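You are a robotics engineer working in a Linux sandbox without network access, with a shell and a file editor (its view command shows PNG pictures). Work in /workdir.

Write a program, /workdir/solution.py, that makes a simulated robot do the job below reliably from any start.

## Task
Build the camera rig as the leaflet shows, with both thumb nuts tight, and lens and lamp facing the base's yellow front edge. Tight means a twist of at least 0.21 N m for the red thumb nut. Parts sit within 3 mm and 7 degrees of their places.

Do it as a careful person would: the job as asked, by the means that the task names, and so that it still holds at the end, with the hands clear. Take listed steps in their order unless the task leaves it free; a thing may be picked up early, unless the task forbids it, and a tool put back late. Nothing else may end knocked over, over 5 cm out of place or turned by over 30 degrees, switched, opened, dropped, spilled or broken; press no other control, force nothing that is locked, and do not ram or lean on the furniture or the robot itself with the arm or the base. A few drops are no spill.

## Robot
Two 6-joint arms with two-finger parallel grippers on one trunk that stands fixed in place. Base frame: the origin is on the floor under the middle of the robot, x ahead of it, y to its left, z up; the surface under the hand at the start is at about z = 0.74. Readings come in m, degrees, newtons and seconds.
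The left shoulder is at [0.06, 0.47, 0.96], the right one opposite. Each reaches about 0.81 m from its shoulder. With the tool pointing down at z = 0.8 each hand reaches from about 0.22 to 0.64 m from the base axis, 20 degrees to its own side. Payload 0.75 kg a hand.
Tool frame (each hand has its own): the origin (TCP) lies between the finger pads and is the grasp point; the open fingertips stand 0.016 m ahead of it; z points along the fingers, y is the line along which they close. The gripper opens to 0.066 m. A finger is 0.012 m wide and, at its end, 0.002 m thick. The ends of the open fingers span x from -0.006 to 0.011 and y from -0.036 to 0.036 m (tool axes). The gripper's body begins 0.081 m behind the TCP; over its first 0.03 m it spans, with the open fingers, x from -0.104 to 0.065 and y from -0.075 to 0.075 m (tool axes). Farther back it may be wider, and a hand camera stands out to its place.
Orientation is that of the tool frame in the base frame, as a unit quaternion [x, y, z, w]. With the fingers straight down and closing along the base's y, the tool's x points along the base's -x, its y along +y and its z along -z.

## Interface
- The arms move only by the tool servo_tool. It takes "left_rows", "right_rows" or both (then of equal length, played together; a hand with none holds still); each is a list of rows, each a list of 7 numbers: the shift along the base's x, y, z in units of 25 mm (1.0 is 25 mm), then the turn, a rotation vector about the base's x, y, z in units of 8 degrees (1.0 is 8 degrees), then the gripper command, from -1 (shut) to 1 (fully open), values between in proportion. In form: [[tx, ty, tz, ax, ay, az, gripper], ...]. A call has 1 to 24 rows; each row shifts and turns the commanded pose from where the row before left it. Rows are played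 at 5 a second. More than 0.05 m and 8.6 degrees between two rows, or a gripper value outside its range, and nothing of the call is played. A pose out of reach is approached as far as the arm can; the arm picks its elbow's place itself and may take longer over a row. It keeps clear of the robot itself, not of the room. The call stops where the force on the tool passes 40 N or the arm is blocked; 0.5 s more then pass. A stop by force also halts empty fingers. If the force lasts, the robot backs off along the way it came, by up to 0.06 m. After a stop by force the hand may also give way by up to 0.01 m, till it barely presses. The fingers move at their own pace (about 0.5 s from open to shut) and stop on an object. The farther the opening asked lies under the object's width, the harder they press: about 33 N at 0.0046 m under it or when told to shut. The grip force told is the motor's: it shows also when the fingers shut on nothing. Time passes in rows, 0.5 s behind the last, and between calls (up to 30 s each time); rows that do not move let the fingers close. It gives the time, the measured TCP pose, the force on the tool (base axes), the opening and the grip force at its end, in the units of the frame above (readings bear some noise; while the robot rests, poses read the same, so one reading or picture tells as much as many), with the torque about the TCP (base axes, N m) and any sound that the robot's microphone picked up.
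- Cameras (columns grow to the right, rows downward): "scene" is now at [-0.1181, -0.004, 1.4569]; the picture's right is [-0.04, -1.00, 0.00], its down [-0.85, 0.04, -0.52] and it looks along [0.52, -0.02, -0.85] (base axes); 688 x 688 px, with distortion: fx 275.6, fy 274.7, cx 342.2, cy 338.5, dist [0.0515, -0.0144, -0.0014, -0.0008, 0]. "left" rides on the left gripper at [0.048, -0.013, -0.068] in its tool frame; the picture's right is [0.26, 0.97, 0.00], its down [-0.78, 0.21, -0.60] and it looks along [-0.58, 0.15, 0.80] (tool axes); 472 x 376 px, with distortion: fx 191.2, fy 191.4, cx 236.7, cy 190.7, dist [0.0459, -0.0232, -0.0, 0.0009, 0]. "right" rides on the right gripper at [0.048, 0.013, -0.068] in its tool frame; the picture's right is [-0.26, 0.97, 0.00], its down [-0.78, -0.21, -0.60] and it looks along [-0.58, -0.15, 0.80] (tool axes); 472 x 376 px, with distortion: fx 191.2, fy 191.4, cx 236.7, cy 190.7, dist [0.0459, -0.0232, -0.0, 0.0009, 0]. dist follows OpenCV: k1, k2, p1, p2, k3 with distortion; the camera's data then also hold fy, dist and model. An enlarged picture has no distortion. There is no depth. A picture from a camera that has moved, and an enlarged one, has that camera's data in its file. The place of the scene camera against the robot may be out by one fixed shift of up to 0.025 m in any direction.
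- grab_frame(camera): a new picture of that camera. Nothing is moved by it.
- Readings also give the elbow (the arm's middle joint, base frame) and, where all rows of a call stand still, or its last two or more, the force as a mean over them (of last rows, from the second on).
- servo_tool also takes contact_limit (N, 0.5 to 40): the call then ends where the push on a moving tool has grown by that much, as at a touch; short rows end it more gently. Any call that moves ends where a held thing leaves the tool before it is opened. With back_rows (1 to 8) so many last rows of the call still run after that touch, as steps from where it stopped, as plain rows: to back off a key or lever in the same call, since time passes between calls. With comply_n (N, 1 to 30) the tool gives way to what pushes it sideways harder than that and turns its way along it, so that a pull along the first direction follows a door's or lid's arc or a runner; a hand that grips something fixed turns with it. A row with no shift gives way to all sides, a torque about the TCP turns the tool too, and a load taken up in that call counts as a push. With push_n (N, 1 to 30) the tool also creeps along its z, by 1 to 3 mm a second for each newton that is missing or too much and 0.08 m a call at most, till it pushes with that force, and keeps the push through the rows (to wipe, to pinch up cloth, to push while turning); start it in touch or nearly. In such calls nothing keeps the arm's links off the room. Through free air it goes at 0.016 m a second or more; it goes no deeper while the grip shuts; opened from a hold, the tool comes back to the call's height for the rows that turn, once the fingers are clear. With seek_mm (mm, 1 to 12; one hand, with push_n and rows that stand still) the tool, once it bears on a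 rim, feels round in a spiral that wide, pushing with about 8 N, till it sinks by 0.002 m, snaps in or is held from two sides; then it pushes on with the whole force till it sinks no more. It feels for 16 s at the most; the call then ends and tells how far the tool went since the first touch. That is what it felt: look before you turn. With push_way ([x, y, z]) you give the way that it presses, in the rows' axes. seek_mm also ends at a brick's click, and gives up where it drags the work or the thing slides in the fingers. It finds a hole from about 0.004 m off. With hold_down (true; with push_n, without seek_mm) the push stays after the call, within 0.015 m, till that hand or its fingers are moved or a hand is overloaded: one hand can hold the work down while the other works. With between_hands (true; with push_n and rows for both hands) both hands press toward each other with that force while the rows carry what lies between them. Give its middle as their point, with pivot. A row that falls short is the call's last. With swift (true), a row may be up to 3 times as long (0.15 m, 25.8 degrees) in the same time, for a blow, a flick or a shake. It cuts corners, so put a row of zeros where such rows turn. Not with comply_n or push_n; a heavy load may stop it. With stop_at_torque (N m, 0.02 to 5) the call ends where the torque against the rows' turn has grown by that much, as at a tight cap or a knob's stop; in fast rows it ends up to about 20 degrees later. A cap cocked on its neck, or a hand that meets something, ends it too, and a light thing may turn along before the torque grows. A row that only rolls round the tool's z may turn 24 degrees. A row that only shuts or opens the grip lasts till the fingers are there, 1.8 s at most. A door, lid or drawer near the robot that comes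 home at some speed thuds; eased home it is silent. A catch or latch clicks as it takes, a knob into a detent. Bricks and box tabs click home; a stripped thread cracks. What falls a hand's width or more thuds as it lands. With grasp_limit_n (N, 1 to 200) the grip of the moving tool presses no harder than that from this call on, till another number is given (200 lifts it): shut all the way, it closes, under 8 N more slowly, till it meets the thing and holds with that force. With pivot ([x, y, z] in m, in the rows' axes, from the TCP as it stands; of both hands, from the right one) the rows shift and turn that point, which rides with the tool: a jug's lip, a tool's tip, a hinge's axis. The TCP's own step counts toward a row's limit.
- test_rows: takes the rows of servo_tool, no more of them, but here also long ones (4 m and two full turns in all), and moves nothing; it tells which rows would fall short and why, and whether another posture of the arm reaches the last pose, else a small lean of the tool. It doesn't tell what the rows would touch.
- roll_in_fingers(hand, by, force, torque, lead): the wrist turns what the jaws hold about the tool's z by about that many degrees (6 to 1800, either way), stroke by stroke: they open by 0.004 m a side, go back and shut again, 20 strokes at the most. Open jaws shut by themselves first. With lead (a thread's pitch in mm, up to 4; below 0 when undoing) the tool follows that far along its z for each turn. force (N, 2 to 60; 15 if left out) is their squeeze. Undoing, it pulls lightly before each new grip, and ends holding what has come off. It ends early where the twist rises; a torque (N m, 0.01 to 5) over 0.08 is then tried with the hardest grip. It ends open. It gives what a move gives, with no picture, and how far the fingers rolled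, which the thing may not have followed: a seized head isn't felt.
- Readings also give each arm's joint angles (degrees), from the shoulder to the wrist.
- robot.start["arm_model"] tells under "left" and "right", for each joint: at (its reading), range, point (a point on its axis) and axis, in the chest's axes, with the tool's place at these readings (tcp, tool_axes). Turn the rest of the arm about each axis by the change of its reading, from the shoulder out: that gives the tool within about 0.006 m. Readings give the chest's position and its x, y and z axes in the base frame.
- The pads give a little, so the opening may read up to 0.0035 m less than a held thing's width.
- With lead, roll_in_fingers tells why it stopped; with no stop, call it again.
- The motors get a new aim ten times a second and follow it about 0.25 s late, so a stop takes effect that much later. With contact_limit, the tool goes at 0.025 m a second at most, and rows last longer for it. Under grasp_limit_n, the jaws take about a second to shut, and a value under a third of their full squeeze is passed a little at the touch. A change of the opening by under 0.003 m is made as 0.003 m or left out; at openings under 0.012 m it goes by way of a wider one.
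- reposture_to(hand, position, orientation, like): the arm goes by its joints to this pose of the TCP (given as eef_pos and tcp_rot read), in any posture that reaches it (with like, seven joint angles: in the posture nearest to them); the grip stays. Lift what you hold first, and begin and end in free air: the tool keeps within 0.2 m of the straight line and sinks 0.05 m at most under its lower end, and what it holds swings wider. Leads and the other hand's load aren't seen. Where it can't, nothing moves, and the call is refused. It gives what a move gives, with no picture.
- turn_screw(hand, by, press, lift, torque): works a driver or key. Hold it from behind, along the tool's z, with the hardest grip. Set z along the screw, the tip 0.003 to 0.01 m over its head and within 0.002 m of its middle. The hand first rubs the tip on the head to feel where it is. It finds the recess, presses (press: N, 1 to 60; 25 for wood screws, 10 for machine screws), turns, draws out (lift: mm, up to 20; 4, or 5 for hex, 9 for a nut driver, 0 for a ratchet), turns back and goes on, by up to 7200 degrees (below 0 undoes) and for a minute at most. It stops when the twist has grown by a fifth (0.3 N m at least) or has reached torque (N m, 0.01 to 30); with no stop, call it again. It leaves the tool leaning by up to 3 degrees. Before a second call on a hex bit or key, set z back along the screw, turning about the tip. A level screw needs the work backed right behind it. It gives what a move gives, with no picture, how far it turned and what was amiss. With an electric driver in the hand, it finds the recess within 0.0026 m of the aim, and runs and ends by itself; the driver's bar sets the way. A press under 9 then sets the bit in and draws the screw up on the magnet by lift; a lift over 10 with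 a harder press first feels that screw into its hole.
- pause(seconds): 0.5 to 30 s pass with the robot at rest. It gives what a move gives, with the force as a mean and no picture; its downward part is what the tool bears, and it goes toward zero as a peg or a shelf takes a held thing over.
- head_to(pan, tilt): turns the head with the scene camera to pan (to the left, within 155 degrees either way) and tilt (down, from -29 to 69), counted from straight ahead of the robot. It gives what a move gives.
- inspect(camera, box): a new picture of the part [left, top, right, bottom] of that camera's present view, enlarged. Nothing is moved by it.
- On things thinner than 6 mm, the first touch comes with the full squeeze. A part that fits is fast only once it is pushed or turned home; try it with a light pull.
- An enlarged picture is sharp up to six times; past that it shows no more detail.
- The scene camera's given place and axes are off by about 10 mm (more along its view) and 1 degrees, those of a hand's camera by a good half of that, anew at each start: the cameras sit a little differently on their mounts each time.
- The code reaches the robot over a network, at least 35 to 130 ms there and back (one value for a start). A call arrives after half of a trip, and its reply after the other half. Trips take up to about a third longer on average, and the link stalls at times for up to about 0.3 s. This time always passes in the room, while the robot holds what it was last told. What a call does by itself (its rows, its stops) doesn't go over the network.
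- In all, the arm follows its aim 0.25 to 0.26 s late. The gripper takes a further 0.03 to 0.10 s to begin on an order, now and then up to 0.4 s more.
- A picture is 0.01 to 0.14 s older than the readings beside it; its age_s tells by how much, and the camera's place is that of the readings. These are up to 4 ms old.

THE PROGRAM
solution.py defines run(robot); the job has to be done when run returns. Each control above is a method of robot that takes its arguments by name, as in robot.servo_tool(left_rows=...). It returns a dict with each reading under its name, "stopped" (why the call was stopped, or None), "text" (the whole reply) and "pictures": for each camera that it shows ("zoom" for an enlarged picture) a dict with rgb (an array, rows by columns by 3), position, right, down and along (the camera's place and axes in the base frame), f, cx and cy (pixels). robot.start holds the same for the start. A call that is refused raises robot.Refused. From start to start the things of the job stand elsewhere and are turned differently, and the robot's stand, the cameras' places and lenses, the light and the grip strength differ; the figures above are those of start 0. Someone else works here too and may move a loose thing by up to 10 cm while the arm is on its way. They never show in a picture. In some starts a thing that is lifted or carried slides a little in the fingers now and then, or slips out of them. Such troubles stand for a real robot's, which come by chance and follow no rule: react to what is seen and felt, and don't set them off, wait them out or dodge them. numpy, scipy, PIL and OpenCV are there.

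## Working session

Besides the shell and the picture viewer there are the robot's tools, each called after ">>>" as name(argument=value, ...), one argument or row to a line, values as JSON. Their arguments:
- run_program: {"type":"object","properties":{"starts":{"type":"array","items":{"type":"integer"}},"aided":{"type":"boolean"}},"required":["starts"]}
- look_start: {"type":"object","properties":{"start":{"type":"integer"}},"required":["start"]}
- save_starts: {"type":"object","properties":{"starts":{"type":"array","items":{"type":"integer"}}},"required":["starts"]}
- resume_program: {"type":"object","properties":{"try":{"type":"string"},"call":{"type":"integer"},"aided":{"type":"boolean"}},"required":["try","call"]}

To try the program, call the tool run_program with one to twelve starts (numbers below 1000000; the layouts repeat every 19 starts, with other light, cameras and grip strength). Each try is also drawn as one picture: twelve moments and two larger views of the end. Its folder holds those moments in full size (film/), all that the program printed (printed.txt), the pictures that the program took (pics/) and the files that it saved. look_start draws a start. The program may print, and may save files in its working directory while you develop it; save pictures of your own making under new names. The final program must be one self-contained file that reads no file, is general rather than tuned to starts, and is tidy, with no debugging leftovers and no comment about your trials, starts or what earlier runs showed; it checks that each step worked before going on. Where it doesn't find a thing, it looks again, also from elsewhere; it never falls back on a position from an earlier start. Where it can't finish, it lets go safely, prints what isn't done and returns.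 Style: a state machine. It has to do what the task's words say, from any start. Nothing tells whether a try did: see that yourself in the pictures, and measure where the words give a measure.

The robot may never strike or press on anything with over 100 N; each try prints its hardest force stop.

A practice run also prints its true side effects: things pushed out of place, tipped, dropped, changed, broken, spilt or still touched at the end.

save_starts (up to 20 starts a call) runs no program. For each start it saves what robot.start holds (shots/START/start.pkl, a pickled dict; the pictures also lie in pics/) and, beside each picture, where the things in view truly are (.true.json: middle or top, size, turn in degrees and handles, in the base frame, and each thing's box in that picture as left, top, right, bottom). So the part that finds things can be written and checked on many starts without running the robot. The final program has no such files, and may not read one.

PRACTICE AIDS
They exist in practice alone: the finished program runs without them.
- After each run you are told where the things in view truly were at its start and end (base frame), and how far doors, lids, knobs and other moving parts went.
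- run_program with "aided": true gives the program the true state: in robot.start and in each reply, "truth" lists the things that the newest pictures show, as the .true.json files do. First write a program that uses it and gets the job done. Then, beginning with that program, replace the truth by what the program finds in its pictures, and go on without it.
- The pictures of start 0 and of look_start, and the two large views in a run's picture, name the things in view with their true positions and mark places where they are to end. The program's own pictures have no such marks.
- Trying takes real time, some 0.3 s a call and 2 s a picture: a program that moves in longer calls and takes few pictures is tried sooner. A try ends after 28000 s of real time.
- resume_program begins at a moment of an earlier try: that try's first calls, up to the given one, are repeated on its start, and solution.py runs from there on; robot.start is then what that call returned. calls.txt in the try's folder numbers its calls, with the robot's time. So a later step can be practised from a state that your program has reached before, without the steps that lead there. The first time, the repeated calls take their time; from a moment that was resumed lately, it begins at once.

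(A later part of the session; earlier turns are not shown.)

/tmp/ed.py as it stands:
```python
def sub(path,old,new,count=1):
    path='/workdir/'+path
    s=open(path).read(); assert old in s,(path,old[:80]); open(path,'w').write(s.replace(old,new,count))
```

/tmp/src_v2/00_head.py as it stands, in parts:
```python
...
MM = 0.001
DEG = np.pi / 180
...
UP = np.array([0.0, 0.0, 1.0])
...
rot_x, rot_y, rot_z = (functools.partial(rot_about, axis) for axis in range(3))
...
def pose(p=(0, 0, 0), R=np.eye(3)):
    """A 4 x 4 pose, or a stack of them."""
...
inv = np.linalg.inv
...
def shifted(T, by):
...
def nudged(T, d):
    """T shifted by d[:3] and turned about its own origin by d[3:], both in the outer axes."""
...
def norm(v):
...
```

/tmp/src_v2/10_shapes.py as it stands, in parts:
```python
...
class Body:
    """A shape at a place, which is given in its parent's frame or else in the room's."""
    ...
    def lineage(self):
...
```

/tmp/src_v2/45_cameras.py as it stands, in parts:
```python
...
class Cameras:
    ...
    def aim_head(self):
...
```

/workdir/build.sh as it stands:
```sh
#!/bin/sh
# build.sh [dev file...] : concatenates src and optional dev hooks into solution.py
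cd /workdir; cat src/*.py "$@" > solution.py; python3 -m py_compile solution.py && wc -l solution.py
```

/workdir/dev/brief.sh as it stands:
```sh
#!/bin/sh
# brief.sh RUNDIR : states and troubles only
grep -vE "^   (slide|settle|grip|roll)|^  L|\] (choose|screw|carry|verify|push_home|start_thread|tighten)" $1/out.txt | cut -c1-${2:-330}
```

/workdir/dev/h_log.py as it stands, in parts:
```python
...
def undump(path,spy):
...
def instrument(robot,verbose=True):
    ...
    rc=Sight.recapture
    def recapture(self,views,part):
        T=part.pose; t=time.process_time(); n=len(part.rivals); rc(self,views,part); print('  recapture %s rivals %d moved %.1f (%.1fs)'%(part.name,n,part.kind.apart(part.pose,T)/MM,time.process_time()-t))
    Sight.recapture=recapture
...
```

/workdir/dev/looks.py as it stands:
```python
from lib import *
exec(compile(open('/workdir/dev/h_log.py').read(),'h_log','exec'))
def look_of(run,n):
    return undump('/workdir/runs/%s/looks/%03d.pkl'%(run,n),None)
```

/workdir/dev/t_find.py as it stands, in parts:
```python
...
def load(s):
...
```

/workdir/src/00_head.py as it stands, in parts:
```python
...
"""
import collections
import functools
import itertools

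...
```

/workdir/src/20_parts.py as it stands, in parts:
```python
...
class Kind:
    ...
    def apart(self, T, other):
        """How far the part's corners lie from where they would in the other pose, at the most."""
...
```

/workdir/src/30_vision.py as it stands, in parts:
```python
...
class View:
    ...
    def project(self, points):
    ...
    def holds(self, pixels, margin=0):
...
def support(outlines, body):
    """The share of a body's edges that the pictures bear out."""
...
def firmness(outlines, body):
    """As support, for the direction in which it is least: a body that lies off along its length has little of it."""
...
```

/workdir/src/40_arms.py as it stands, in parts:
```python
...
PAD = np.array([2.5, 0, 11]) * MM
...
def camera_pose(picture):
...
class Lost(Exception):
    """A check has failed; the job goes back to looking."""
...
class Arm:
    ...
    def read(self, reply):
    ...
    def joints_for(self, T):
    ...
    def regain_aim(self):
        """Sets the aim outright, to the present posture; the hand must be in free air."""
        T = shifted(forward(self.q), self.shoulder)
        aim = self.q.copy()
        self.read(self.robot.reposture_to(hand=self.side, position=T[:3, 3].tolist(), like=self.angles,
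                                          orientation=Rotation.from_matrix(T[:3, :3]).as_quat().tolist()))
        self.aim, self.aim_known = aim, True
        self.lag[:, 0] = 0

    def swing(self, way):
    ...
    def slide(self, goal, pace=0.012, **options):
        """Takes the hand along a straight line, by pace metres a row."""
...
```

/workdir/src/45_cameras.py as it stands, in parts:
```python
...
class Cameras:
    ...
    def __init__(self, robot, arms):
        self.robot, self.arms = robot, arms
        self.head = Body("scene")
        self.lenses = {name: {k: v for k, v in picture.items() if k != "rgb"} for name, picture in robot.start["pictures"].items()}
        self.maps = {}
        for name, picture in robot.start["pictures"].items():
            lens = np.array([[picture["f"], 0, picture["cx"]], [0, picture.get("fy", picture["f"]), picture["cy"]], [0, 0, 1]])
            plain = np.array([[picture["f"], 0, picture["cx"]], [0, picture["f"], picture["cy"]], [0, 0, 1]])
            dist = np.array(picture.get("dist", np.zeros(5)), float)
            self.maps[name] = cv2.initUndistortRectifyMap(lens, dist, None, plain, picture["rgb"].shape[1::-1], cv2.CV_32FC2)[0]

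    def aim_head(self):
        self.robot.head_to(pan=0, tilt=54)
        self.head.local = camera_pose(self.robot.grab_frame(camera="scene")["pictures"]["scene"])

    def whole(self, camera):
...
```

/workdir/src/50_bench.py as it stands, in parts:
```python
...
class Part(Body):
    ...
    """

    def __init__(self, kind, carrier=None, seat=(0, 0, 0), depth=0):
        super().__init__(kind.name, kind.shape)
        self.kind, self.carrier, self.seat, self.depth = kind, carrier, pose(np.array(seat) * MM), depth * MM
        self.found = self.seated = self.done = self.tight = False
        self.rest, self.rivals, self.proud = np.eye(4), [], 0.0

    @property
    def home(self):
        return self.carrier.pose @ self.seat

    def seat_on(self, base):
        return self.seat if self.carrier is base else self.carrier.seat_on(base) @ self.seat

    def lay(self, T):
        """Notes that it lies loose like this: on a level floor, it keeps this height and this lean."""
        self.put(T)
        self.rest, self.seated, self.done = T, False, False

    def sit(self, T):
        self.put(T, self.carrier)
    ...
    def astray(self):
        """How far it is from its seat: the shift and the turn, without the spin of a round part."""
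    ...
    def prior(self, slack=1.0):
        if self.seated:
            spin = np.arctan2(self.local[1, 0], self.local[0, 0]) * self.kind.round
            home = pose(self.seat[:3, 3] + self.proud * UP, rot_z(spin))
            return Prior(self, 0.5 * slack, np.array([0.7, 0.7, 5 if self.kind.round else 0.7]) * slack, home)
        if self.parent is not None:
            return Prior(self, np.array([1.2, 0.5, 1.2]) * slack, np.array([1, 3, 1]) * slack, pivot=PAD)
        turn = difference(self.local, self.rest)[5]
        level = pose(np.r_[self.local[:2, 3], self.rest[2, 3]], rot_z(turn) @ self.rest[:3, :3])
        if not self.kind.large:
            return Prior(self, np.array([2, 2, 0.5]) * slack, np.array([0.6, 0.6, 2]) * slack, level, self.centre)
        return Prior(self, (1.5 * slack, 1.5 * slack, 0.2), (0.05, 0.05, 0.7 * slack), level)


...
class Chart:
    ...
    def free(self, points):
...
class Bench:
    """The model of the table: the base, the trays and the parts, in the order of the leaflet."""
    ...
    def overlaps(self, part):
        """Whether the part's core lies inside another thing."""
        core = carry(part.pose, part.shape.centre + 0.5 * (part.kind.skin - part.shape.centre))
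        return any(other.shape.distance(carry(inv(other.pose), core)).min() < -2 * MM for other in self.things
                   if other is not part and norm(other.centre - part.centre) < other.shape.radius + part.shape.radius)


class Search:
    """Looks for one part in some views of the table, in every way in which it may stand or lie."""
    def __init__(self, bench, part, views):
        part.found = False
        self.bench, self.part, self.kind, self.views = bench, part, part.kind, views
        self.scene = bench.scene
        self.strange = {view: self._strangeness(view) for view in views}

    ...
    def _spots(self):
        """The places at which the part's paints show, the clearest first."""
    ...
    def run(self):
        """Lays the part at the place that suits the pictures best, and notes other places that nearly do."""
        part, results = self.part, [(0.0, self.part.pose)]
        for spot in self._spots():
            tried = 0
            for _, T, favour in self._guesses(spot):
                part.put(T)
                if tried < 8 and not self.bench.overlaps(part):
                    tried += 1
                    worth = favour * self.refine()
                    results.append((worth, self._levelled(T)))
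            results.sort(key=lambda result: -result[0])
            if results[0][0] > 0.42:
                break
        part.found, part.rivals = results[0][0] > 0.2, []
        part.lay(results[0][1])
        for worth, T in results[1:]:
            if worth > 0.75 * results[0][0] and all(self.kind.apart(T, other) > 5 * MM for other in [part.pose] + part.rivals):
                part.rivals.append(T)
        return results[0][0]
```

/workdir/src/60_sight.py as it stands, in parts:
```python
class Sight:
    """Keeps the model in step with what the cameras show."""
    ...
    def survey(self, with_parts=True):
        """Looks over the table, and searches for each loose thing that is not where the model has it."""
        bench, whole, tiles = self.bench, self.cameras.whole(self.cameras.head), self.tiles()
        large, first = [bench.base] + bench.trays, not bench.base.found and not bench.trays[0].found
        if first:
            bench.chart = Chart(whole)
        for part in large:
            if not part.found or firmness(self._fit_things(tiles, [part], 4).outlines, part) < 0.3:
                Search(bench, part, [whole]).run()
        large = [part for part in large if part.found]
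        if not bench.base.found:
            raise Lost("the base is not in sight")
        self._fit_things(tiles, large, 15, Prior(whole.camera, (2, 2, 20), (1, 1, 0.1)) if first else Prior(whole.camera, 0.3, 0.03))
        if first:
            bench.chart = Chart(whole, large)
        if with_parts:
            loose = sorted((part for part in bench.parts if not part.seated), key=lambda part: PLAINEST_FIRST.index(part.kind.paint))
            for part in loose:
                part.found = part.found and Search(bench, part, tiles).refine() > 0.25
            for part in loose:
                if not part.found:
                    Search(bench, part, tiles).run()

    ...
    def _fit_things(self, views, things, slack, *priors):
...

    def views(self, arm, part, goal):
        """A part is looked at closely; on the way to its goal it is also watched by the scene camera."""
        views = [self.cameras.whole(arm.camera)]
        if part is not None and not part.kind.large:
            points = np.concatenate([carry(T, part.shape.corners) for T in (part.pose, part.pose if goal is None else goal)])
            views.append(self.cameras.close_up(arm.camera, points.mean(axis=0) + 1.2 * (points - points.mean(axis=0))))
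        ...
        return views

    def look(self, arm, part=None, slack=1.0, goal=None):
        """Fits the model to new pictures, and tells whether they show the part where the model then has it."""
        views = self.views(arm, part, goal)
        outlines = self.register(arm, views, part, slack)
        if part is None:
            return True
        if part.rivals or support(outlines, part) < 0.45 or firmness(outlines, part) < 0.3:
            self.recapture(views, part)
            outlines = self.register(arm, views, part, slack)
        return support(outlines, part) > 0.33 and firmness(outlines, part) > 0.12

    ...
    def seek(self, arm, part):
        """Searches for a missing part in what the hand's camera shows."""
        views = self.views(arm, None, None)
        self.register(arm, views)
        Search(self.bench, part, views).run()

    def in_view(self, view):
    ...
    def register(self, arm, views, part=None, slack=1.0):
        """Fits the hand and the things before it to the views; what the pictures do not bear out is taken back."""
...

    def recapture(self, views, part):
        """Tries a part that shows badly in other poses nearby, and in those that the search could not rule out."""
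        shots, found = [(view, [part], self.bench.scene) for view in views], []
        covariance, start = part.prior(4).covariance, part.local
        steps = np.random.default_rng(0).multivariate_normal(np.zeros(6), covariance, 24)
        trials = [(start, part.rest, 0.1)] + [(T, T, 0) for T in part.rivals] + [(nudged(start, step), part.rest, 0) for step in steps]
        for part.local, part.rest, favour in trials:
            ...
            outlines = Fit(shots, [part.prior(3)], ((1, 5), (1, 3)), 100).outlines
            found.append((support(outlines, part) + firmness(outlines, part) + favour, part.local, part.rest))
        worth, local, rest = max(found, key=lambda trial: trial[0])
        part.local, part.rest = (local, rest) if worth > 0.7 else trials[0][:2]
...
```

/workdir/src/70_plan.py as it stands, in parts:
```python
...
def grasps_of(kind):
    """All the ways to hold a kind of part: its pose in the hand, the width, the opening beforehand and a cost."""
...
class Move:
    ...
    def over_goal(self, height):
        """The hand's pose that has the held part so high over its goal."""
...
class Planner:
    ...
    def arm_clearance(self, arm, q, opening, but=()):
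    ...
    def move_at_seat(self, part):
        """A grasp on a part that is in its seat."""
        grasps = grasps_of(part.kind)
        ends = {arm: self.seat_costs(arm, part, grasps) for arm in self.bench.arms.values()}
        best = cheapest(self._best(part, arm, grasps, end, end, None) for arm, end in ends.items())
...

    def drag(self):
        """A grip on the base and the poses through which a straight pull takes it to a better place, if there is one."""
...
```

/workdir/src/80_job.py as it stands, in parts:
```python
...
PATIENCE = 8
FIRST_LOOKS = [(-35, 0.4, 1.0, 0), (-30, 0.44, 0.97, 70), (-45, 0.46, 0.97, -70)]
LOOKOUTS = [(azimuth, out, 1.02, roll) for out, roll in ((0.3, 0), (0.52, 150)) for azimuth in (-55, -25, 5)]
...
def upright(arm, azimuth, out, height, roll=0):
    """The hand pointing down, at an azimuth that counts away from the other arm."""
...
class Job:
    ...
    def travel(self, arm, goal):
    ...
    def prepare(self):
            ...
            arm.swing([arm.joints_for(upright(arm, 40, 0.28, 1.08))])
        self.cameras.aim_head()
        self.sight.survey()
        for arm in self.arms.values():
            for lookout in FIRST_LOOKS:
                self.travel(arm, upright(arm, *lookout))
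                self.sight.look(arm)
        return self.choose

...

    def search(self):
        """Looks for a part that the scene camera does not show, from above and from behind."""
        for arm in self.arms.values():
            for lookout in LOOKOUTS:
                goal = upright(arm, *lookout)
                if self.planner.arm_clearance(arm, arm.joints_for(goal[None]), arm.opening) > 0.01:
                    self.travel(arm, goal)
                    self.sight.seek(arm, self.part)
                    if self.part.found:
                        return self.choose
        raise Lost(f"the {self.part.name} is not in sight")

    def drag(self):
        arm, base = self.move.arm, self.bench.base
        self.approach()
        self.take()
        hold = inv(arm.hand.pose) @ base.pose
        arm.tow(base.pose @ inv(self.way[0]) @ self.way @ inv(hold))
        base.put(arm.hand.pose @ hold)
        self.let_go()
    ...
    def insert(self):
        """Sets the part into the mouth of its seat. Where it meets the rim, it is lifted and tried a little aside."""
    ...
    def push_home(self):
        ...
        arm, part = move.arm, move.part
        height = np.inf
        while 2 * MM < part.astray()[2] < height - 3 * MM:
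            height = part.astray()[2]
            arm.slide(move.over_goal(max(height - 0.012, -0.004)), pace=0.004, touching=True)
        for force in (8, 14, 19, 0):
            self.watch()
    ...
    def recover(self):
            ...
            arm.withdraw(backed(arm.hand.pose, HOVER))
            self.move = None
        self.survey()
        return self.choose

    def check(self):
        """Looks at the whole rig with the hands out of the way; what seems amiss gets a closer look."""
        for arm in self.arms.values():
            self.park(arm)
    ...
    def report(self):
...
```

```bash
cd /workdir && python3 - <<'E'
import sys; sys.path.insert(0,'/tmp')
from ed import sub
sub('src/50_bench.py','''    def seat_on(self, base):''','''    @property
    def spin(self):
        """The turn about the upright that is free in a round part."""
        return rot_z(np.arctan2(self.local[1, 0], self.local[0, 0]) * self.kind.round)

    def seat_on(self, base):''')
sub('src/50_bench.py','''            spin = np.arctan2(self.local[1, 0], self.local[0, 0]) * self.kind.round
            home = pose(self.seat[:3, 3] + self.proud * UP, rot_z(spin))
''','''            home = pose(self.seat[:3, 3] + self.proud * UP, self.spin)
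''')
sub('src/50_bench.py','''if other is not part and norm(other.centre''','''if part not in other.lineage() and norm(other.centre''')
sub('src/50_bench.py','''        part.found = False
        self.bench, self.part,''','''        self.was_found, part.found = part.found, False
        self.bench, self.part,''')
sub('src/50_bench.py','''        part, results = self.part, [(0.0, self.part.pose)]
        for spot in self._spots():
''','''        part = self.part
        results = [(max(1.1 * self.worth(), 0.21) if self.was_found else 0, part.pose)]
        for spot in self._spots():
''')
sub('src/70_plan.py','''        grasps = grasps_of(part.kind)
        ends = {arm''','''        grasps, part.seat = grasps_of(part.kind), pose(part.seat[:3, 3], part.spin)
        ends = {arm''')
sub('src/40_arms.py','''        self.read(self.robot.reposture_to(hand=self.side, position=T[:3, 3].tolist(), like=self.angles,
                                          orientation=Rotation.from_matrix(T[:3, :3]).as_quat().tolist()))
        self.aim, self.aim_known = aim, True
        self.lag[:, 0] = 0
''','''        with contextlib.suppress(self.robot.Refused):
            self.read(self.robot.reposture_to(hand=self.side, position=T[:3, 3].tolist(), like=self.angles,
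                                              orientation=Rotation.from_matrix(T[:3, :3]).as_quat().tolist()))
            self.aim, self.aim_known = aim, True
            self.lag[:, 0] = 0
''')
sub('src/00_head.py','import collections\n','import collections\nimport contextlib\n')
sub('src/45_cameras.py','''        self.head = Body("scene")
''','''        self.head, self.head_told = Body("scene"), np.eye(4)
''')
sub('src/45_cameras.py','''    def aim_head(self):
        self.robot.head_to(pan=0, tilt=54)
        self.head.local = camera_pose(self.robot.grab_frame(camera="scene")["pictures"]["scene"])
''','''    def aim_head(self, pan, tilt):
        """Turns the head, and keeps what has been learnt of how the camera sits on it."""
        self.robot.head_to(pan=pan, tilt=tilt)
        told = camera_pose(self.robot.grab_frame(camera="scene")["pictures"]["scene"])
        self.head.local, self.head_told = told @ inv(self.head_told) @ self.head.local, told
''')
sub('src/60_sight.py','''        large, first = [bench.base] + bench.trays, not bench.base.found and not bench.trays[0].found
''','''        large, first = [bench.base] + bench.trays, not bench.base.found
''')
sub('src/60_sight.py','''        """Searches for a missing part in what the hand's camera shows."""
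        views = self.views(arm, None, None)
        self.register(arm, views)
        Search(self.bench, part, views).run()
''','''        """Searches for a missing part in what the hand's camera shows, and tells how well it was found."""
        views, part.found = self.views(arm, None, None), False
        self.register(arm, views)
        return Search(self.bench, part, views).run()
''')
sub('src/80_job.py','''FIRST_LOOKS =''','''HEAD_AIMS = [(0, 54), (15, 48), (-15, 48)]
FIRST_LOOKS =''')
sub('src/80_job.py','''        self.cameras.aim_head()
        self.sight.survey()
        for arm in self.arms.values():
''','''        return self.locate

    def locate(self):
        """Finds the things with the scene camera, and each hand among them with its own."""
        self.cameras.aim_head(*HEAD_AIMS[self.troubles[self.part] % len(HEAD_AIMS)])
        self.survey()
        for arm in self.arms.values():
''')
s=open('/workdir/src/80_job.py').read()
a=s.index('    def search(self):'); b=s.index('    def drag(self):')
s=s[:a]+'''    def search(self):
        """Looks for a part with the hands' cameras, from above and from behind. Failing that, it may be in its seat."""
        part = self.part
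        best, place = 0.25, part.pose if part.found else None
        for arm, lookout in itertools.product(self.arms.values(), LOOKOUTS):
            goal = upright(arm, *lookout)
            if best < 0.42 and self.planner.arm_clearance(arm, arm.joints_for(goal[None]), arm.opening) > 0.01:
                self.travel(arm, goal)
                worth = self.sight.seek(arm, part)
                if worth > best:
                    best, place = worth, part.pose
        if place is None:
            part.sit(part.home)
            raise Lost(f"the {part.name} is not in sight")
        part.lay(place)
        part.found = True
        return self.choose

'''+s[b:]
a=s.index('        height = np.inf\n'); b=s.index('        for force in (8, 14, 19, 0):')
s=s[:a]+'''        while True:
            height = part.astray()[2]
            arm.slide(move.over_goal(max(height - 0.012, -0.004)), pace=0.004, touching=True)
            if height < 0.008 or part.astray()[2] > height - 3 * MM:
                break
'''+s[b:]
s=s.replace('''            self.move = None
        self.survey()
        return self.choose
''','''            self.move = None
        if not self.bench.base.found:
            return self.locate
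        self.survey()
        stubborn = self.part.carrier and not self.part.seated and self.troubles[self.part] % 3 == 0
        return self.search if stubborn else self.choose
''')
open('/workdir/src/80_job.py','w').write(s)
E
./build.sh dev/h_log.py
cat > dev/t_survey.py <<'E'
from t_find import *
class Cams:
    def __init__(s,head,V): s.head=head; s.V=V; s.k=0
    def whole(s,c): s.k=0; return s.V[0]
    def close_up(s,c,p): s.k+=1; return s.V[s.k]
for s in map(int,sys.argv[1:]):
    L,head,V=load(s); B=Bench({}); S=Sight(Cams(head,V),B); t0=time.time(); S.survey(); t1=time.time()
    f=[firmness(S._fit_things(V[1:],[p],4).outlines,p) for p in [B.base]+B.trays]
    r=report(B,L); riv=[p.name for p in B.parts if p.rivals]
    B.base.local=shifted(B.base.local,B.base.local[:3,0]*0.02); S.survey()
    print(s,'%.0fs %.0fs'%(t1-t0,time.time()-t1),np.round(f,2),[p.name for p in B.parts if not p.found],riv,r,'|',report(B,L),flush=True)
E
cd dev; (python3 t_survey.py 20 21 22 25 26 27 > /tmp/o1 2>&1 &  python3 t_survey.py 29 31 33 34 35 37 > /tmp/o2 2>&1; wait); cat /tmp/o1 /tmp/o2
```

```text
2298 solution.py
20 4s 1s [0.61 0.66 0.46] [] ['post', 'post', 'nut', 'nut', 'lamp', 'microphone', 'windscreen']  | 
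21 5s 1s [0.56 0.41 0.48] [] ['battery', 'post', 'post', 'nut', 'nut', 'lamp', 'windscreen']  | 
22 5s 1s [0.63 0.45 0.45] [] ['post', 'post', 'nut', 'nut', 'lamp', 'windscreen']  | 
25 3s 1s [0.46 0.66 0.54] [] ['post', 'post', 'nut', 'nut', 'lamp', 'microphone', 'windscreen']  | 
26 3s 1s [0.49 0.52 0.45] [] ['post', 'post', 'nut', 'nut', 'lamp', 'microphone', 'windscreen']  | 
27 3s 1s [0.65 0.58 0.51] [] ['post', 'post', 'nut', 'nut', 'lamp', 'cradle', 'windscreen']  | 
29 4s 1s [0.67 0.61 0.51] [] ['post', 'nut', 'nut', 'lamp', 'microphone', 'windscreen']  !post [1. 3. 0.] t0/0 y4 | 
31 6s 1s [0.59 0.5  0.47] [] ['post', 'nut', 'nut', 'lamp', 'cradle', 'windscreen']  | 
33 4s 1s [0.63 0.59 0.43] [] ['post', 'post', 'nut', 'nut', 'lamp', 'microphone', 'windscreen']  | 
34 7s 1s [0.65 0.69 0.5 ] [] ['post', 'post', 'nut', 'nut', 'lamp', 'microphone', 'windscreen']  | 
35 5s 1s [0.66 0.46 0.45] [] ['post', 'nut', 'nut', 'lamp', 'microphone', 'windscreen']  | 
37 4s 1s [0.64 0.51 0.44] [] ['post', 'post', 'nut', 'nut', 'lamp', 'windscreen']  | 
```

```bash
cd /workdir && python3 - <<'E'
import sys; sys.path.insert(0,'/tmp')
from ed import sub
sub('src/60_sight.py','''        if part.rivals or support(outlines, part) < 0.45 or firmness(outlines, part) < 0.3:
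            self.recapture(views, part)
''','''        poor = support(outlines, part) < 0.45 or firmness(outlines, part) < 0.3
        if poor or part.rivals:
            self.recapture(views, part, 24 * poor)
''')
sub('src/60_sight.py','''    def recapture(self, views, part):
        """Tries a part that shows badly in other poses nearby, and in those that the search could not rule out."""
''','''    def recapture(self, views, part, count):
        """Tries a part in the poses that the search could not rule out, and in so many others nearby."""
''')
sub('src/60_sight.py','covariance, 24)','covariance, count)')
sub('src/60_sight.py','''            found.append((support(outlines, part) + firmness(outlines, part) + favour, part.local, part.rest))
''','''            possible = part.parent or not self.bench.overlaps(part)
            found.append((support(outlines, part) + firmness(outlines, part) + favour if possible else 0, part.local, part.rest))
''')
sub('dev/h_log.py',"def recapture(self,views,part):","def recapture(self,views,part,c):")
sub('dev/h_log.py',"rc(self,views,part); print('  recapture %s rivals %d moved %.1f (%.1fs)'%(part.name,n,","rc(self,views,part,c); print('  recapture %s rivals %d+%d moved %.1f (%.1fs)'%(part.name,n,c,")
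E
cat > dev/t_recap.py <<'E'
from looks import *
run=sys.argv[1]; rng=np.random.default_rng(1)
def get(n):
    job,arm,views,part,a,k,tr=look_of(run,n)
    for p,f in zip(job.bench.parts,Bench({}).parts):
        p.seat=pose(f.seat[:3,3],p.seat[:3,:3]); p.rivals=[]
    job.sight.views=lambda *a:views
    return job,arm,views,part,a
for n in range(*map(int,sys.argv[2:5])):
    try: job,arm,views,part,a=get(n)
    except FileNotFoundError: break
    if part is None or part.kind.large: continue
    ok0=job.sight.look(arm,part,*a); T0=inv(arm.hand.pose)@part.pose
    job,arm,views,part,a=get(n); held=part.parent is arm.hand
    if held: part.local=pose(PAD+[rng.normal()*.004,0,rng.normal()*.004],rot_y(rng.choice([-1,1])*rng.uniform(5,18)*DEG))@pose(-PAD)@part.local
    elif not part.seated: part.local=nudged(part.local,np.r_[rng.normal(size=2)*.008,0,0,0,rng.normal()*8*DEG])
    else: part.local=nudged(part.local,np.r_[0,0,.006,rng.normal(size=2)*4*DEG,0])
    e0=part.kind.apart(inv(arm.hand.pose)@part.pose,T0)/MM; t=time.time()
    ok=job.sight.look(arm,part,*a); e=part.kind.apart(inv(arm.hand.pose)@part.pose,T0)/MM
    print(n,part.name[:4],'H' if held else 'S' if part.seated else 'L','%d %d %.0f>%.1f %.1fs'%(ok0,ok,e0,e,time.time()-t),'BAD' if ok and e>3 else 'miss' if not ok else '',flush=True)
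E
cd dev; (python3 t_recap.py 017_start26 10 170 3 > /tmp/o1 2>&1 &  python3 t_recap.py 017_start22 76 200 3 > /tmp/o2 2>&1; wait); paste -sd'|' /tmp/o1; paste -sd'|' /tmp/o2
```

```text
10 batt L 1 1 5>0.0 0.1s |13 batt H 1 1 16>2.9 0.1s |16 batt H 1 1 4>3.2 0.1s BAD|19 batt H 1 1 12>2.5 0.1s |22 post L 1 1 7>0.2 0.1s |25 post H 1 1 12>0.2 0.1s |28 post H 1 1 21>0.4 0.6s |31 post L 1 1 26>0.7 0.4s |34 post H 1 1 23>0.4 0.6s |37 post H 1 1 25>0.0 0.6s |40 bar L 1 1 23>0.2 0.4s |43 bar H 1 1 20>0.5 0.1s |46 bar S 1 1 17>0.1 0.1s |49 nut L 1 1 7>1.1 0.0s |52 nut H 1 1 2>0.3 0.1s |55 nut H 1 1 10>0.5 0.7s |58 nut S 1 1 6>0.1 0.1s |61 nut S 1 1 6>0.1 0.1s |64 nut L 1 1 11>0.2 0.4s |67 nut H 1 1 7>0.3 0.7s |70 nut H 1 1 8>0.2 0.7s |73 nut L 1 1 7>1.4 0.1s |76 nut H 1 1 10>0.5 0.1s |79 nut H 1 1 7>0.6 0.7s |82 nut S 1 1 6>0.2 0.1s |85 nut S 1 1 7>0.0 0.1s |88 lamp L 1 1 8>0.1 0.5s |91 lamp H 1 1 24>0.5 0.8s |94 lamp H 1 1 12>0.3 0.8s |97 crad L 1 1 10>0.0 0.4s |100 crad H 1 1 7>0.7 0.1s |103 crad H 1 1 13>4.4 0.1s BAD|106 crad L 1 1 12>0.0 0.0s |109 crad L 1 1 11>2.4 0.4s |112 crad H 1 1 8>0.4 0.2s |115 crad H 1 1 7>4.7 0.2s BAD|118 crad H 1 1 6>4.9 0.2s BAD|121 crad H 1 1 10>0.1 0.8s |124 crad H 1 1 10>4.8 0.2s BAD|127 crad H 1 1 12>0.2 0.8s |130 crad S 1 1 10>0.0 0.2s |133 micr L 1 1 9>0.3 0.4s |136 micr H 1 1 12>0.4 0.8s |139 micr H 1 1 12>0.7 0.8s |142 filt L 1 1 11>0.1 0.4s |145 filt H 1 1 21>0.8 0.8s |148 filt H 1 1 12>0.3 0.2s |151 filt S 1 1 9>0.1 0.2s |154 came L 1 1 13>0.0 0.4s |157 came H 1 1 11>0.0 1.0s |160 came H 1 1 13>0.6 0.2s |163 came H 1 1 11>0.5 0.2s |166 wind L 1 1 8>0.5 0.0s |169 wind H 1 1 8>1.0 0.1s 
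76 post H 1 1 24>0.3 0.6s |79 post H 1 1 19>0.4 0.6s |82 post L 1 1 7>0.8 0.0s |85 post H 1 1 18>0.4 0.7s |88 post H 1 1 14>1.0 0.1s |91 post H 1 1 19>3.8 0.6s BAD|94 post H 1 1 24>0.0 0.6s |97 post H 1 1 25>1.4 0.6s |100 post H 1 1 6>0.3 0.1s |103 bar L 1 1 40>0.0 0.5s |106 bar H 1 1 28>0.2 0.8s |109 bar H 1 1 38>0.8 0.1s |112 nut L 1 1 7>0.3 0.5s |115 nut H 1 1 2>0.2 0.1s |118 nut H 1 1 9>0.7 0.1s |121 nut S 1 1 6>0.1 0.1s |124 nut S 1 1 6>0.1 0.1s |127 nut L 1 1 11>0.3 0.4s |130 nut H 1 1 7>0.2 0.7s |133 nut H 1 1 8>2.0 0.8s |136 nut S 1 1 6>1.3 0.1s |139 nut S 1 1 7>0.0 0.1s |142 nut S 1 1 6>0.0 0.1s |145 lamp L 1 1 11>0.0 0.4s |148 lamp H 1 1 15>0.4 0.7s |151 lamp S 1 1 8>0.1 0.2s |154 crad L 1 1 18>0.0 0.4s |157 crad H 1 1 16>0.1 0.7s |160 crad L 1 1 8>0.0 0.4s |163 crad H 1 1 7>0.2 0.2s |166 crad H 1 1 8>0.2 0.2s |169 micr L 1 1 15>0.1 0.4s |172 micr H 1 1 13>0.1 0.0s |175 micr H 1 1 13>0.2 0.9s |178 micr H 1 1 11>0.5 0.9s |181 filt L 1 1 6>0.0 0.4s |184 filt H 1 1 7>0.4 0.1s |187 filt H 1 1 12>6.8 0.1s BAD|190 came L 1 1 27>0.0 0.5s |193 came H 1 1 16>0.0 0.8s |196 came H 1 1 12>0.2 0.2s 
```

```bash
cd /workdir && python3 - <<'E'
import sys; sys.path.insert(0,'/tmp')
from ed import sub
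sub('src/60_sight.py','''        views = self.views(arm, part, goal)
        outlines = self.register(arm, views, part, slack)
        if part is None:
            return True
        poor = support(outlines, part) < 0.45 or firmness(outlines, part) < 0.3
''','''        views, expected = self.views(arm, part, goal), part.local
        outlines = self.register(arm, views, part, slack)
        poor = support(outlines, part) < 0.58 or firmness(outlines, part) < 0.42 or part.kind.apart(part.local, expected) > 3 * MM
''')
sub('src/60_sight.py','''    def look(self, arm, part=None, slack=1.0, goal=None):''','''    def look(self, arm, part, slack=1.0, goal=None):''')
sub('src/60_sight.py','''    def views(self, arm, part, goal):''','''    def views(self, arm, part=None, goal=None):''')
sub('src/60_sight.py','''        views, part.found = self.views(arm, None, None), False''','''        views, part.found = self.views(arm), False''')
sub('src/60_sight.py','trials = [(start, part.rest, 0.1)]','trials = [(start, part.rest, 0.06)]')
sub('src/80_job.py','''                self.sight.look(arm)
''','''                self.sight.register(arm, self.sight.views(arm))
''')
sub('dev/t_recap.py',"    ok0=job.sight.look(arm,part,*a); T0=inv(arm.hand.pose)@part.pose\n","    job.sight.register(arm,views,part,*a[:1]); T00=inv(arm.hand.pose)@part.pose\n    job,arm,views,part,a=get(n); t=time.time(); ok0=job.sight.look(arm,part,*a); T0=inv(arm.hand.pose)@part.pose; j=part.kind.apart(T0,T00)/MM; t00=time.time()-t\n")
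sub('dev/t_recap.py',"'BAD' if ok and e>3 else 'miss' if not ok else '',flush=True)","'BAD' if ok and e>3 else 'miss' if not ok else '','JUMP%.1f'%j if j>1 else '','R'*(t00>.35),flush=True)")
E
cd dev; (python3 t_recap.py 017_start26 10 170 3 > /tmp/o1 2>&1 &  python3 t_recap.py 017_start22 76 200 3 > /tmp/o2 2>&1; wait); cat /tmp/o1 /tmp/o2 | grep -E "BAD|miss|JUMP|rror"; cat /tmp/o1 /tmp/o2 | grep -c R;  cat /tmp/o1 /tmp/o2 | wc -l
```

```text
16 batt H 1 1 4>1.1 0.6s  JUMP1.1 R
109 crad L 1 1 12>2.1 0.4s  JUMP3.9 R
88 post H 1 1 16>0.0 0.6s  JUMP2.2 R
91 post H 1 1 19>3.8 0.6s BAD  
9
95
```

```bash
cd /workdir && cat > dev/t_seek.py <<'E'
from looks import *
run=sys.argv[1]
chart=undump(sorted(glob.glob('/workdir/runs/%s/ck/*.pkl'%run))[0],None)[0].bench.chart
for n in map(int,sys.argv[2:]):
    job,arm,views,part,a,k,tr=look_of(run,n); B=job.bench; B.chart=chart; job.sight.register(arm,views); s='%d'%n
    for p in B.parts:
        T,rest=p.pose,p.rest; px,d=views[0].project(p.centre); p.found=False
        w=Search(B,p,views).run(); e=p.kind.apart(p.pose,T)/MM
        if views[0].holds(px) and d>0 or w>0.2: s+=' | %s %.2fm w%.2f e%.0f'%(p.name[:3],d,w,e)
        p.lay(T); p.rest=rest; p.found=True
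    print(s,flush=True)
E
cd dev; (timeout 500 python3 t_seek.py 017_start26 0 1 3 4 > /tmp/o1 2>&1 &  timeout 500 python3 t_seek.py 017_start22 0 2 3 5 > /tmp/o2 2>&1; wait); cat /tmp/o1 /tmp/o2
```

```text
0 | pos 0.34m w0.43 e1 | pos 0.36m w0.45 e2 | bar 0.30m w0.43 e64 | nut 0.28m w0.64 e0 | nut 0.29m w0.63 e2 | lam 0.31m w0.89 e1 | cra 0.36m w0.12 e449 | fil 0.33m w0.53 e2 | cam 0.42m w0.24 e362
1 | bat 0.62m w0.50 e2 | pos 0.23m w0.37 e1 | pos 0.27m w0.41 e1 | bar 0.21m w0.64 e0 | nut 0.25m w0.58 e0 | nut 0.30m w0.71 e0 | lam 0.24m w0.80 e0 | cra 0.54m w0.37 e23 | mic 0.67m w0.41 e6 | fil 0.29m w0.07 e24 | cam 0.59m w0.20 e327 | win 0.66m w0.47 e67
3 | bat 0.22m w0.55 e0 | pos 0.47m w0.40 e542 | pos 0.46m w0.40 e474 | bar 0.46m w0.00 e0 | nut 0.40m w0.00 e0 | nut 0.38m w0.00 e0 | lam 0.44m w0.19 e332 | cra 0.27m w0.64 e0 | mic 0.28m w0.72 e0 | fil 0.43m w0.00 e0 | cam 0.27m w0.54 e0 | win 0.24m w0.83 e0
4 | bat 0.27m w0.68 e0 | pos 0.00m w0.29 e433 | pos 0.04m w0.29 e364 | cra 0.20m w0.48 e0 | mic 0.36m w0.62 e2 | cam 0.27m w0.52 e0 | win 0.33m w0.48 e1
0 | bat 0.40m w0.00 e0 | pos 0.35m w0.31 e206 | pos 0.37m w0.31 e247 | bar 0.31m w0.55 e11 | nut 0.31m w0.64 e5 | nut 0.29m w0.65 e0 | lam 0.32m w0.66 e64 | cra 0.54m w0.43 e8 | mic 0.50m w0.19 e755 | fil 0.35m w0.67 e2 | cam 0.41m w0.24 e479 | win 0.45m w0.00 e394
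2 | pos 0.40m w0.41 e2 | pos 0.37m w0.29 e5 | bar 0.40m w0.70 e2 | nut 0.31m w0.76 e1 | nut 0.34m w0.76 e2 | lam 0.37m w0.70 e4 | cra 0.26m w0.28 e578 | mic 0.11m w0.28 e606 | fil 0.35m w0.69 e3
3 | bat 0.30m w0.63 e0 | pos 0.50m w0.27 e734 | pos 0.49m w0.27 e672 | bar 0.48m w0.00 e0 | nut 0.42m w0.00 e0 | nut 0.42m w0.00 e0 | lam 0.46m w0.34 e612 | cra 0.46m w0.41 e1 | mic 0.34m w0.42 e3 | fil 0.46m w0.00 e0 | cam 0.34m w0.50 e2 | win 0.33m w0.81 e2
5 | pos 0.46m w0.33 e641 | pos 0.42m w0.33 e582 | bar 0.53m w0.13 e98 | nut 0.45m w0.43 e7 | nut 0.49m w0.36 e7 | lam 0.48m w0.22 e547 | fil 0.44m w0.00 e0 | cam 0.19m w0.57 e1
```

```bash
cd /workdir && python3 - <<'E'
import sys; sys.path.insert(0,'/tmp')
from ed import sub
sub('src/80_job.py','best, place = 0.25, part.pose','best, place = 0.3, part.pose')
sub('src/80_job.py','if best < 0.42 and self.planner','if best < 0.5 and self.planner')
E
rm -f dev/resume.txt; ./build.sh dev/h_log.py; cp -r src /tmp/src_v3
```

```text
2298 solution.py
```

>>> run_program(
  starts=[38,39],
  aided=true,
)

```text
start 38: the program ran to its end; ended at 566 s after 276 calls; force stops 0; side effects: none; picture: runs/018_start38/film.png
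truly, at the start (base frame, m): camera rig base middle [0.438, -0.029, 0.755], turned 161.0 degrees; square post middle [0.507, 0.21, 0.798], turned -101.0 degrees; square post middle [0.494, 0.142, 0.798], turned -101.0 degrees; blue cross bar middle [0.433, 0.301, 0.767], turned -11.0 degrees; camera cradle middle [0.548, -0.478, 0.759], turned -178.0 degrees; small camera middle [0.44, -0.29, 0.783], turned -70.0 degrees; small video lamp middle [0.429, 0.226, 0.783], turned -101.0 degrees; amber lamp filter middle [0.416, 0.162, 0.775], turned -101.0 degrees; stick microphone middle [0.624, -0.346, 0.751], turned 91.0 degrees; yellow windscreen middle [0.444, -0.408, 0.78], turned -90.0 degrees; green battery pack middle [0.359, -0.348, 0.772], turned -102.0 degrees; red thumb nut middle [0.345, 0.242, 0.767], turned -101.0 degrees; red thumb nut middle [0.332, 0.175, 0.767], turned -101.0 degrees; first gear tray middle [0.419, 0.227, 0.75], turned -101.0 degrees; letter p block middle [0.532, 0.483, 0.753], turned -98.0 degrees; letter r block middle [0.594, 0.455, 0.753], turned -176.0 degrees
truly, at the end (base frame, m): camera rig base middle [0.378, -0.014, 0.755], turned 149.0 degrees; square post middle [0.417, -0.071, 0.804], turned -30.0 degrees; square post middle [0.494, 0.142, 0.798], turned -101.0 degrees; blue cross bar middle [0.433, 0.301, 0.767], turned -11.0 degrees; camera cradle middle [0.548, -0.478, 0.759], turned -178.0 degrees; small camera middle [0.44, -0.29, 0.783], turned -70.0 degrees; small video lamp middle [0.429, 0.226, 0.783], turned -101.0 degrees; amber lamp filter middle [0.416, 0.162, 0.775], turned -101.0 degrees; stick microphone middle [0.624, -0.346, 0.751], turned 91.0 degrees; yellow windscreen middle [0.444, -0.408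, 0.78], turned -90.0 degrees; green battery pack middle [0.395, 0.015, 0.773], turned 149.0 degrees; red thumb nut middle [0.345, 0.242, 0.767], turned -101.0 degrees; red thumb nut middle [0.332, 0.175, 0.767], turned -101.0 degrees; letter z block middle [0.532, 0.547, 0.753], turned -170.0 degrees; letter p block middle [0.532, 0.483, 0.753], turned -98.0 degrees

start 39: the program ran to its end; ended at 1090 s after 926 calls; force stops 2, the hardest at 41 N; side effects: none; picture: runs/018_start39/film.png
truly, at the start (base frame, m): camera rig base middle [0.464, -0.087, 0.755], turned -15.0 degrees; square post middle [0.536, 0.162, 0.798], turned -90.0 degrees; square post middle [0.536, 0.092, 0.798], turned -90.0 degrees; blue cross bar middle [0.446, 0.237, 0.767], turned 0.0 degrees; camera cradle middle [0.585, -0.303, 0.759], turned 21.0 degrees; small camera middle [0.432, -0.324, 0.783], turned -55.0 degrees; small video lamp middle [0.456, 0.162, 0.783], turned -90.0 degrees; amber lamp filter middle [0.456, 0.097, 0.775], turned -90.0 degrees; stick microphone middle [0.551, -0.426, 0.787], turned -75.0 degrees; yellow windscreen middle [0.466, -0.437, 0.78], turned -75.0 degrees; green battery pack middle [0.369, -0.401, 0.772], turned -87.0 degrees; red thumb nut middle [0.371, 0.162, 0.767], turned -90.0 degrees; red thumb nut middle [0.371, 0.094, 0.767], turned -90.0 degrees; second gear tray middle [0.446, -0.381, 0.75], turned -75.0 degrees; first gear tray middle [0.446, 0.162, 0.75], turned -90.0 degrees
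truly, at the end (base frame, m): camera rig base middle [0.359, -0.035, 0.755], turned 1.0 degrees; square post middle [0.42, -0.004, 0.804], turned -179.0 degrees; blue cross bar middle [0.357, -0.005, 0.842], turned -178.0 degrees; camera cradle middle [0.585, -0.303, 0.759], turned 21.0 degrees; small camera middle [0.432, -0.324, 0.783], turned -55.0 degrees; small video lamp middle [0.455, 0.162, 0.783], turned -90.0 degrees; amber lamp filter middle [0.456, 0.097, 0.775], turned -90.0 degrees; stick microphone middle [0.551, -0.426, 0.787], turned -75.0 degrees; yellow windscreen middle [0.466, -0.437, 0.78], turned -75.0 degrees; green battery pack middle [0.359, -0.067, 0.773], turned 1.0 degrees; red thumb nut middle [0.296, -0.007, 0.856], turned -85.0 degrees; red thumb nut middle [0.37, 0.234, 0.767], turned -68.0 degrees; letter z block middle [0.532, 0.547, 0.753], turned -170.0 degrees
```

```bash
cd /workdir; dev/brief.sh runs/018_start38 200 | head -70; echo; dev/brief.sh runs/018_start39 200 | head -90
```

```text
[0 #0] prepare 
[22 #16] locate 
 survey S0 post+1 post+1 nut+1 nut+1 lamp+1 cradle+2 microphone+1 windscreen+2 (7s)
[68 #37] drag base right w42 c0.0 0
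 survey S1 base moved 8 post+1 post+1 nut+1 nut+1 lamp+1 cradle+2 microphone+1 windscreen+2 (1s)
[104 #67] pick battery right w38 c0.8 0>0
[130 #85] insert 
[148 #109] pick post left w20 c0.8 29>29
  recapture post rivals 1+0 moved 1.0 (0.0s)
[183 #131] insert 
the post does not sit right
[198 #149] recover 
 survey S2 tray moved 9 post moved 363 post+13 post+1 nut+1 nut+1 lamp+1 cradle moved 5 cradle+2 microphone+1 camera moved 7 windscreen moved 5 windscreen+2 (9s)
no way to take the post to its place
[211 #158] recover 
 survey S3 post+13 post+1 nut+1 nut+1 lamp+1 cradle+2 microphone+1 windscreen+2 (1s)
no way to take the post to its place
[211 #162] recover 
 survey S4 post+13 post+1 nut+1 nut+1 lamp+1 cradle+2 microphone+1 windscreen+2 (1s)
[211 #166] search 
[334 #194] pick post right w20 c2.6 74>15^ via [48 -51 75]
  recapture post rivals 11+24 moved 107.9 (0.6s)
the post lies otherwise than it seemed
[354 #198] recover 
 survey S5 post moved 608 post+3 post+1 nut+1 nut+1 lamp+1 cradle moved 5 cradle+2 microphone+1 windscreen+2 (7s)
[367 #207] pick post left w20 c2.1 29>30
  recapture post rivals 3+24 moved 194.0 (0.4s)
the post is not where it should be
[381 #210] recover 
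 survey S6 post+1 nut+1 nut+1 lamp+1 cradle+2 microphone+1 windscreen+2 (1s)
no way to take the post to its place
[392 #218] recover 
 survey S7 post moved 195 post+1 post+1 nut+1 nut+1 lamp+1 cradle+2 microphone+1 windscreen+2 (7s)
[392 #222] search 
[508 #250] pick post right w20 c0.0 0>0
  recapture post rivals 6+24 moved 219.3 (0.4s)
the post is not where it should be
[520 #254] recover 
 survey S8 post moved 418 post+1 post+1 nut+1 nut+1 lamp+1 cradle+2 microphone+1 windscreen+2 (7s)
[531 #262] pick post left w20 c3.1 29>30
  recapture post rivals 1+24 moved 5.3 (0.3s)
the post is not where it should be
[544 #265] recover 
 survey S9 post moved 203 post+11 nut+1 nut+1 lamp+1 cradle+2 microphone+1 windscreen+2 (7s)
[556 #273] finish 
[566 #275] report 
Not done: post, post, bar, nut, nut, lamp, cradle, microphone, filter, camera, windscreen
VERDICT base [0.378, -0.014, 0.755] 149.0 | batt[0.4 -1.4 0.0] y0 t0
END t=566 calls=276 cpu=178

[0 #0] prepare 
[22 #16] locate 
 survey S0 base+1 post+1 post+1 nut+1 nut+2 lamp+1 microphone+1 windscreen+2 (11s)
[71 #37] drag base right w42 c0.0 0
  recapture base rivals 1+0 moved 0.2 (0.0s)
 survey S1 base moved 9 post+1 post+1 nut+1 nut+2 lamp+1 microphone+1 windscreen+2 (1s)
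[103 #64] drag base right w13 c0.0 0
   !! servo_tool stopped in row 2 (right hand): the force on the tool passed its limit at 40 N (the readings are from after the stop); the commanded pose is now the measured one []
 survey S2 base moved 10 tray moved 6 post+1 post+1 nut+1 nut+2 lamp+1 microphone+1 windscreen+2 (1s)
[131 #84] drag base right w13 c0.0 0
 survey S3 tray moved 6 post+1 post+1 nut+1 nut+2 lamp+1 microphone+1 windscreen+2 (1s)
[161 #105] drag base right w13 c0.0 0
   !! servo_tool stopped in row 2 (right hand): the force on the tool passed its limit at 41 N (the readings are from after the stop); the commanded pose is now the measured one []
 survey S4 base moved 9 tray moved 6 post+1 post+1 nut+1 nut+2 lamp+1 microphone+1 windscreen+2 (1s)
[189 #125] pick battery right w38 c0.1 0>0
[209 #142] insert 
[224 #160] pick post left w20 c0.2 15>14
  recapture post rivals 1+0 moved 1.0 (0.0s)
[259 #186] insert 
[276 #206] pick post left w20 c0.5 14>15
  recapture post rivals 1+0 moved 0.7 (0.0s)
  recapture post rivals 0+24 moved 0.5 (0.3s)
[297 #223] insert 
[314 #243] pick bar left w28 c0.6 0>0
[338 #261] insert 
[353 #278] pick nut left w26 c0.1 0>0
  recapture nut rivals 1+0 moved 0.7 (0.0s)
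[379 #300] insert 
  recapture nut rivals 0+24 moved 0.6 (0.5s)
   !! servo_tool stopped in row 14 (left hand): the torque grew by the amount asked; the commanded pose is now the measured one []
[560 #389] pick nut left w26 c0.3 0>0 via [37 22 76]
  recapture nut rivals 2+24 moved 0.7 (0.4s)
[583 #407] lay_down 
  recapture nut rivals 0+24 moved 0.2 (0.3s)
[598 #424] pick nut left w26 c0.2 0>0 via [37 22 76]
[624 #448] lay_down 
[636 #460] pick nut left w26 c0.2 0>0 via [43 33 74]
[659 #481] lay_down 
[670 #492] pick nut left w26 c0.2 0>0 via [37 22 76]
[689 #512] lay_down 
[703 #526] pick nut left w26 c0.2 0>0 via [43 33 74]
[719 #543] lay_down 
[733 #557] pick nut left w26 c0.2 0>0 via [43 33 74]
  recapture nut rivals 0+24 moved 0.4 (0.4s)
[751 #578] lay_down 
  recapture nut rivals 0+24 moved 0.2 (0.4s)
[765 #591] pick nut left w26 c0.3 0>0 via [43 33 74]
[784 #613] lay_down 
[797 #626] pick nut left w26 c0.2 0>0 via [43 33 74]
[812 #643] lay_down 
[830 #663] pick nut left w26 c0.2 0>0 via [43 33 74]
  recapture nut rivals 0+24 moved 0.5 (0.4s)
[845 #681] lay_down 
  recapture nut rivals 0+24 moved 0.5 (0.4s)
[858 #693] pick nut left w26 c0.3 0>0 via [43 33 74]
  recapture nut rivals 0+24 moved 0.2 (0.5s)
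[876 #714] lay_down 
  recapture nut rivals 0+24 moved 0.3 (0.4s)
[890 #727] pick nut left w26 c0.3 0>0 via [43 33 74]
  recapture nut rivals 0+24 moved 0.1 (0.4s)
[909 #746] lay_down 
  recapture nut rivals 0+24 moved 0.5 (0.4s)
[922 #758] pick nut left w26 c0.3 0>0 via [43 33 74]
  recapture nut rivals 0+24 moved 0.3 (0.4s)
[940 #777] lay_down 
[951 #787] pick nut left w26 c0.3 0>0 via [37 22 76]
[969 #807] lay_down 
[983 #821] pick nut left w26 c0.2 0>0 via [43 33 74]
[1003 #839] lay_down 
[1015 #851] pick nut left w26 c0.2 0>0 via [43 33 74]
  recapture nut rivals 0+24 moved 0.2 (0.4s)
[1032 #871] lay_down 
  recapture nut rivals 0+24 moved 0.1 (0.5s)
[1045 #883] pick nut left w26 c0.3 0>0 via [37 22 76]
[1063 #902] lay_down 
[1079 #920] finish 
[1090 #925] report 
Not done: nut, lamp, cradle, microphone, filter, camera, windscreen
VERDICT base [0.359, -0.035, 0.755] 1.0 | batt[-0.6 0.2 0.0] y0 t0 | post[123.5 -0.1 -0.5] y-180 t0 | post[-0.5 -0.1 -0.5] y-180 t0 | bar[-1.5 0.0 0.0] y-179 t0 | nut[-0.5 -0.9 -0.5] y-86 t0
END t=1090 calls=926 cpu=86
```

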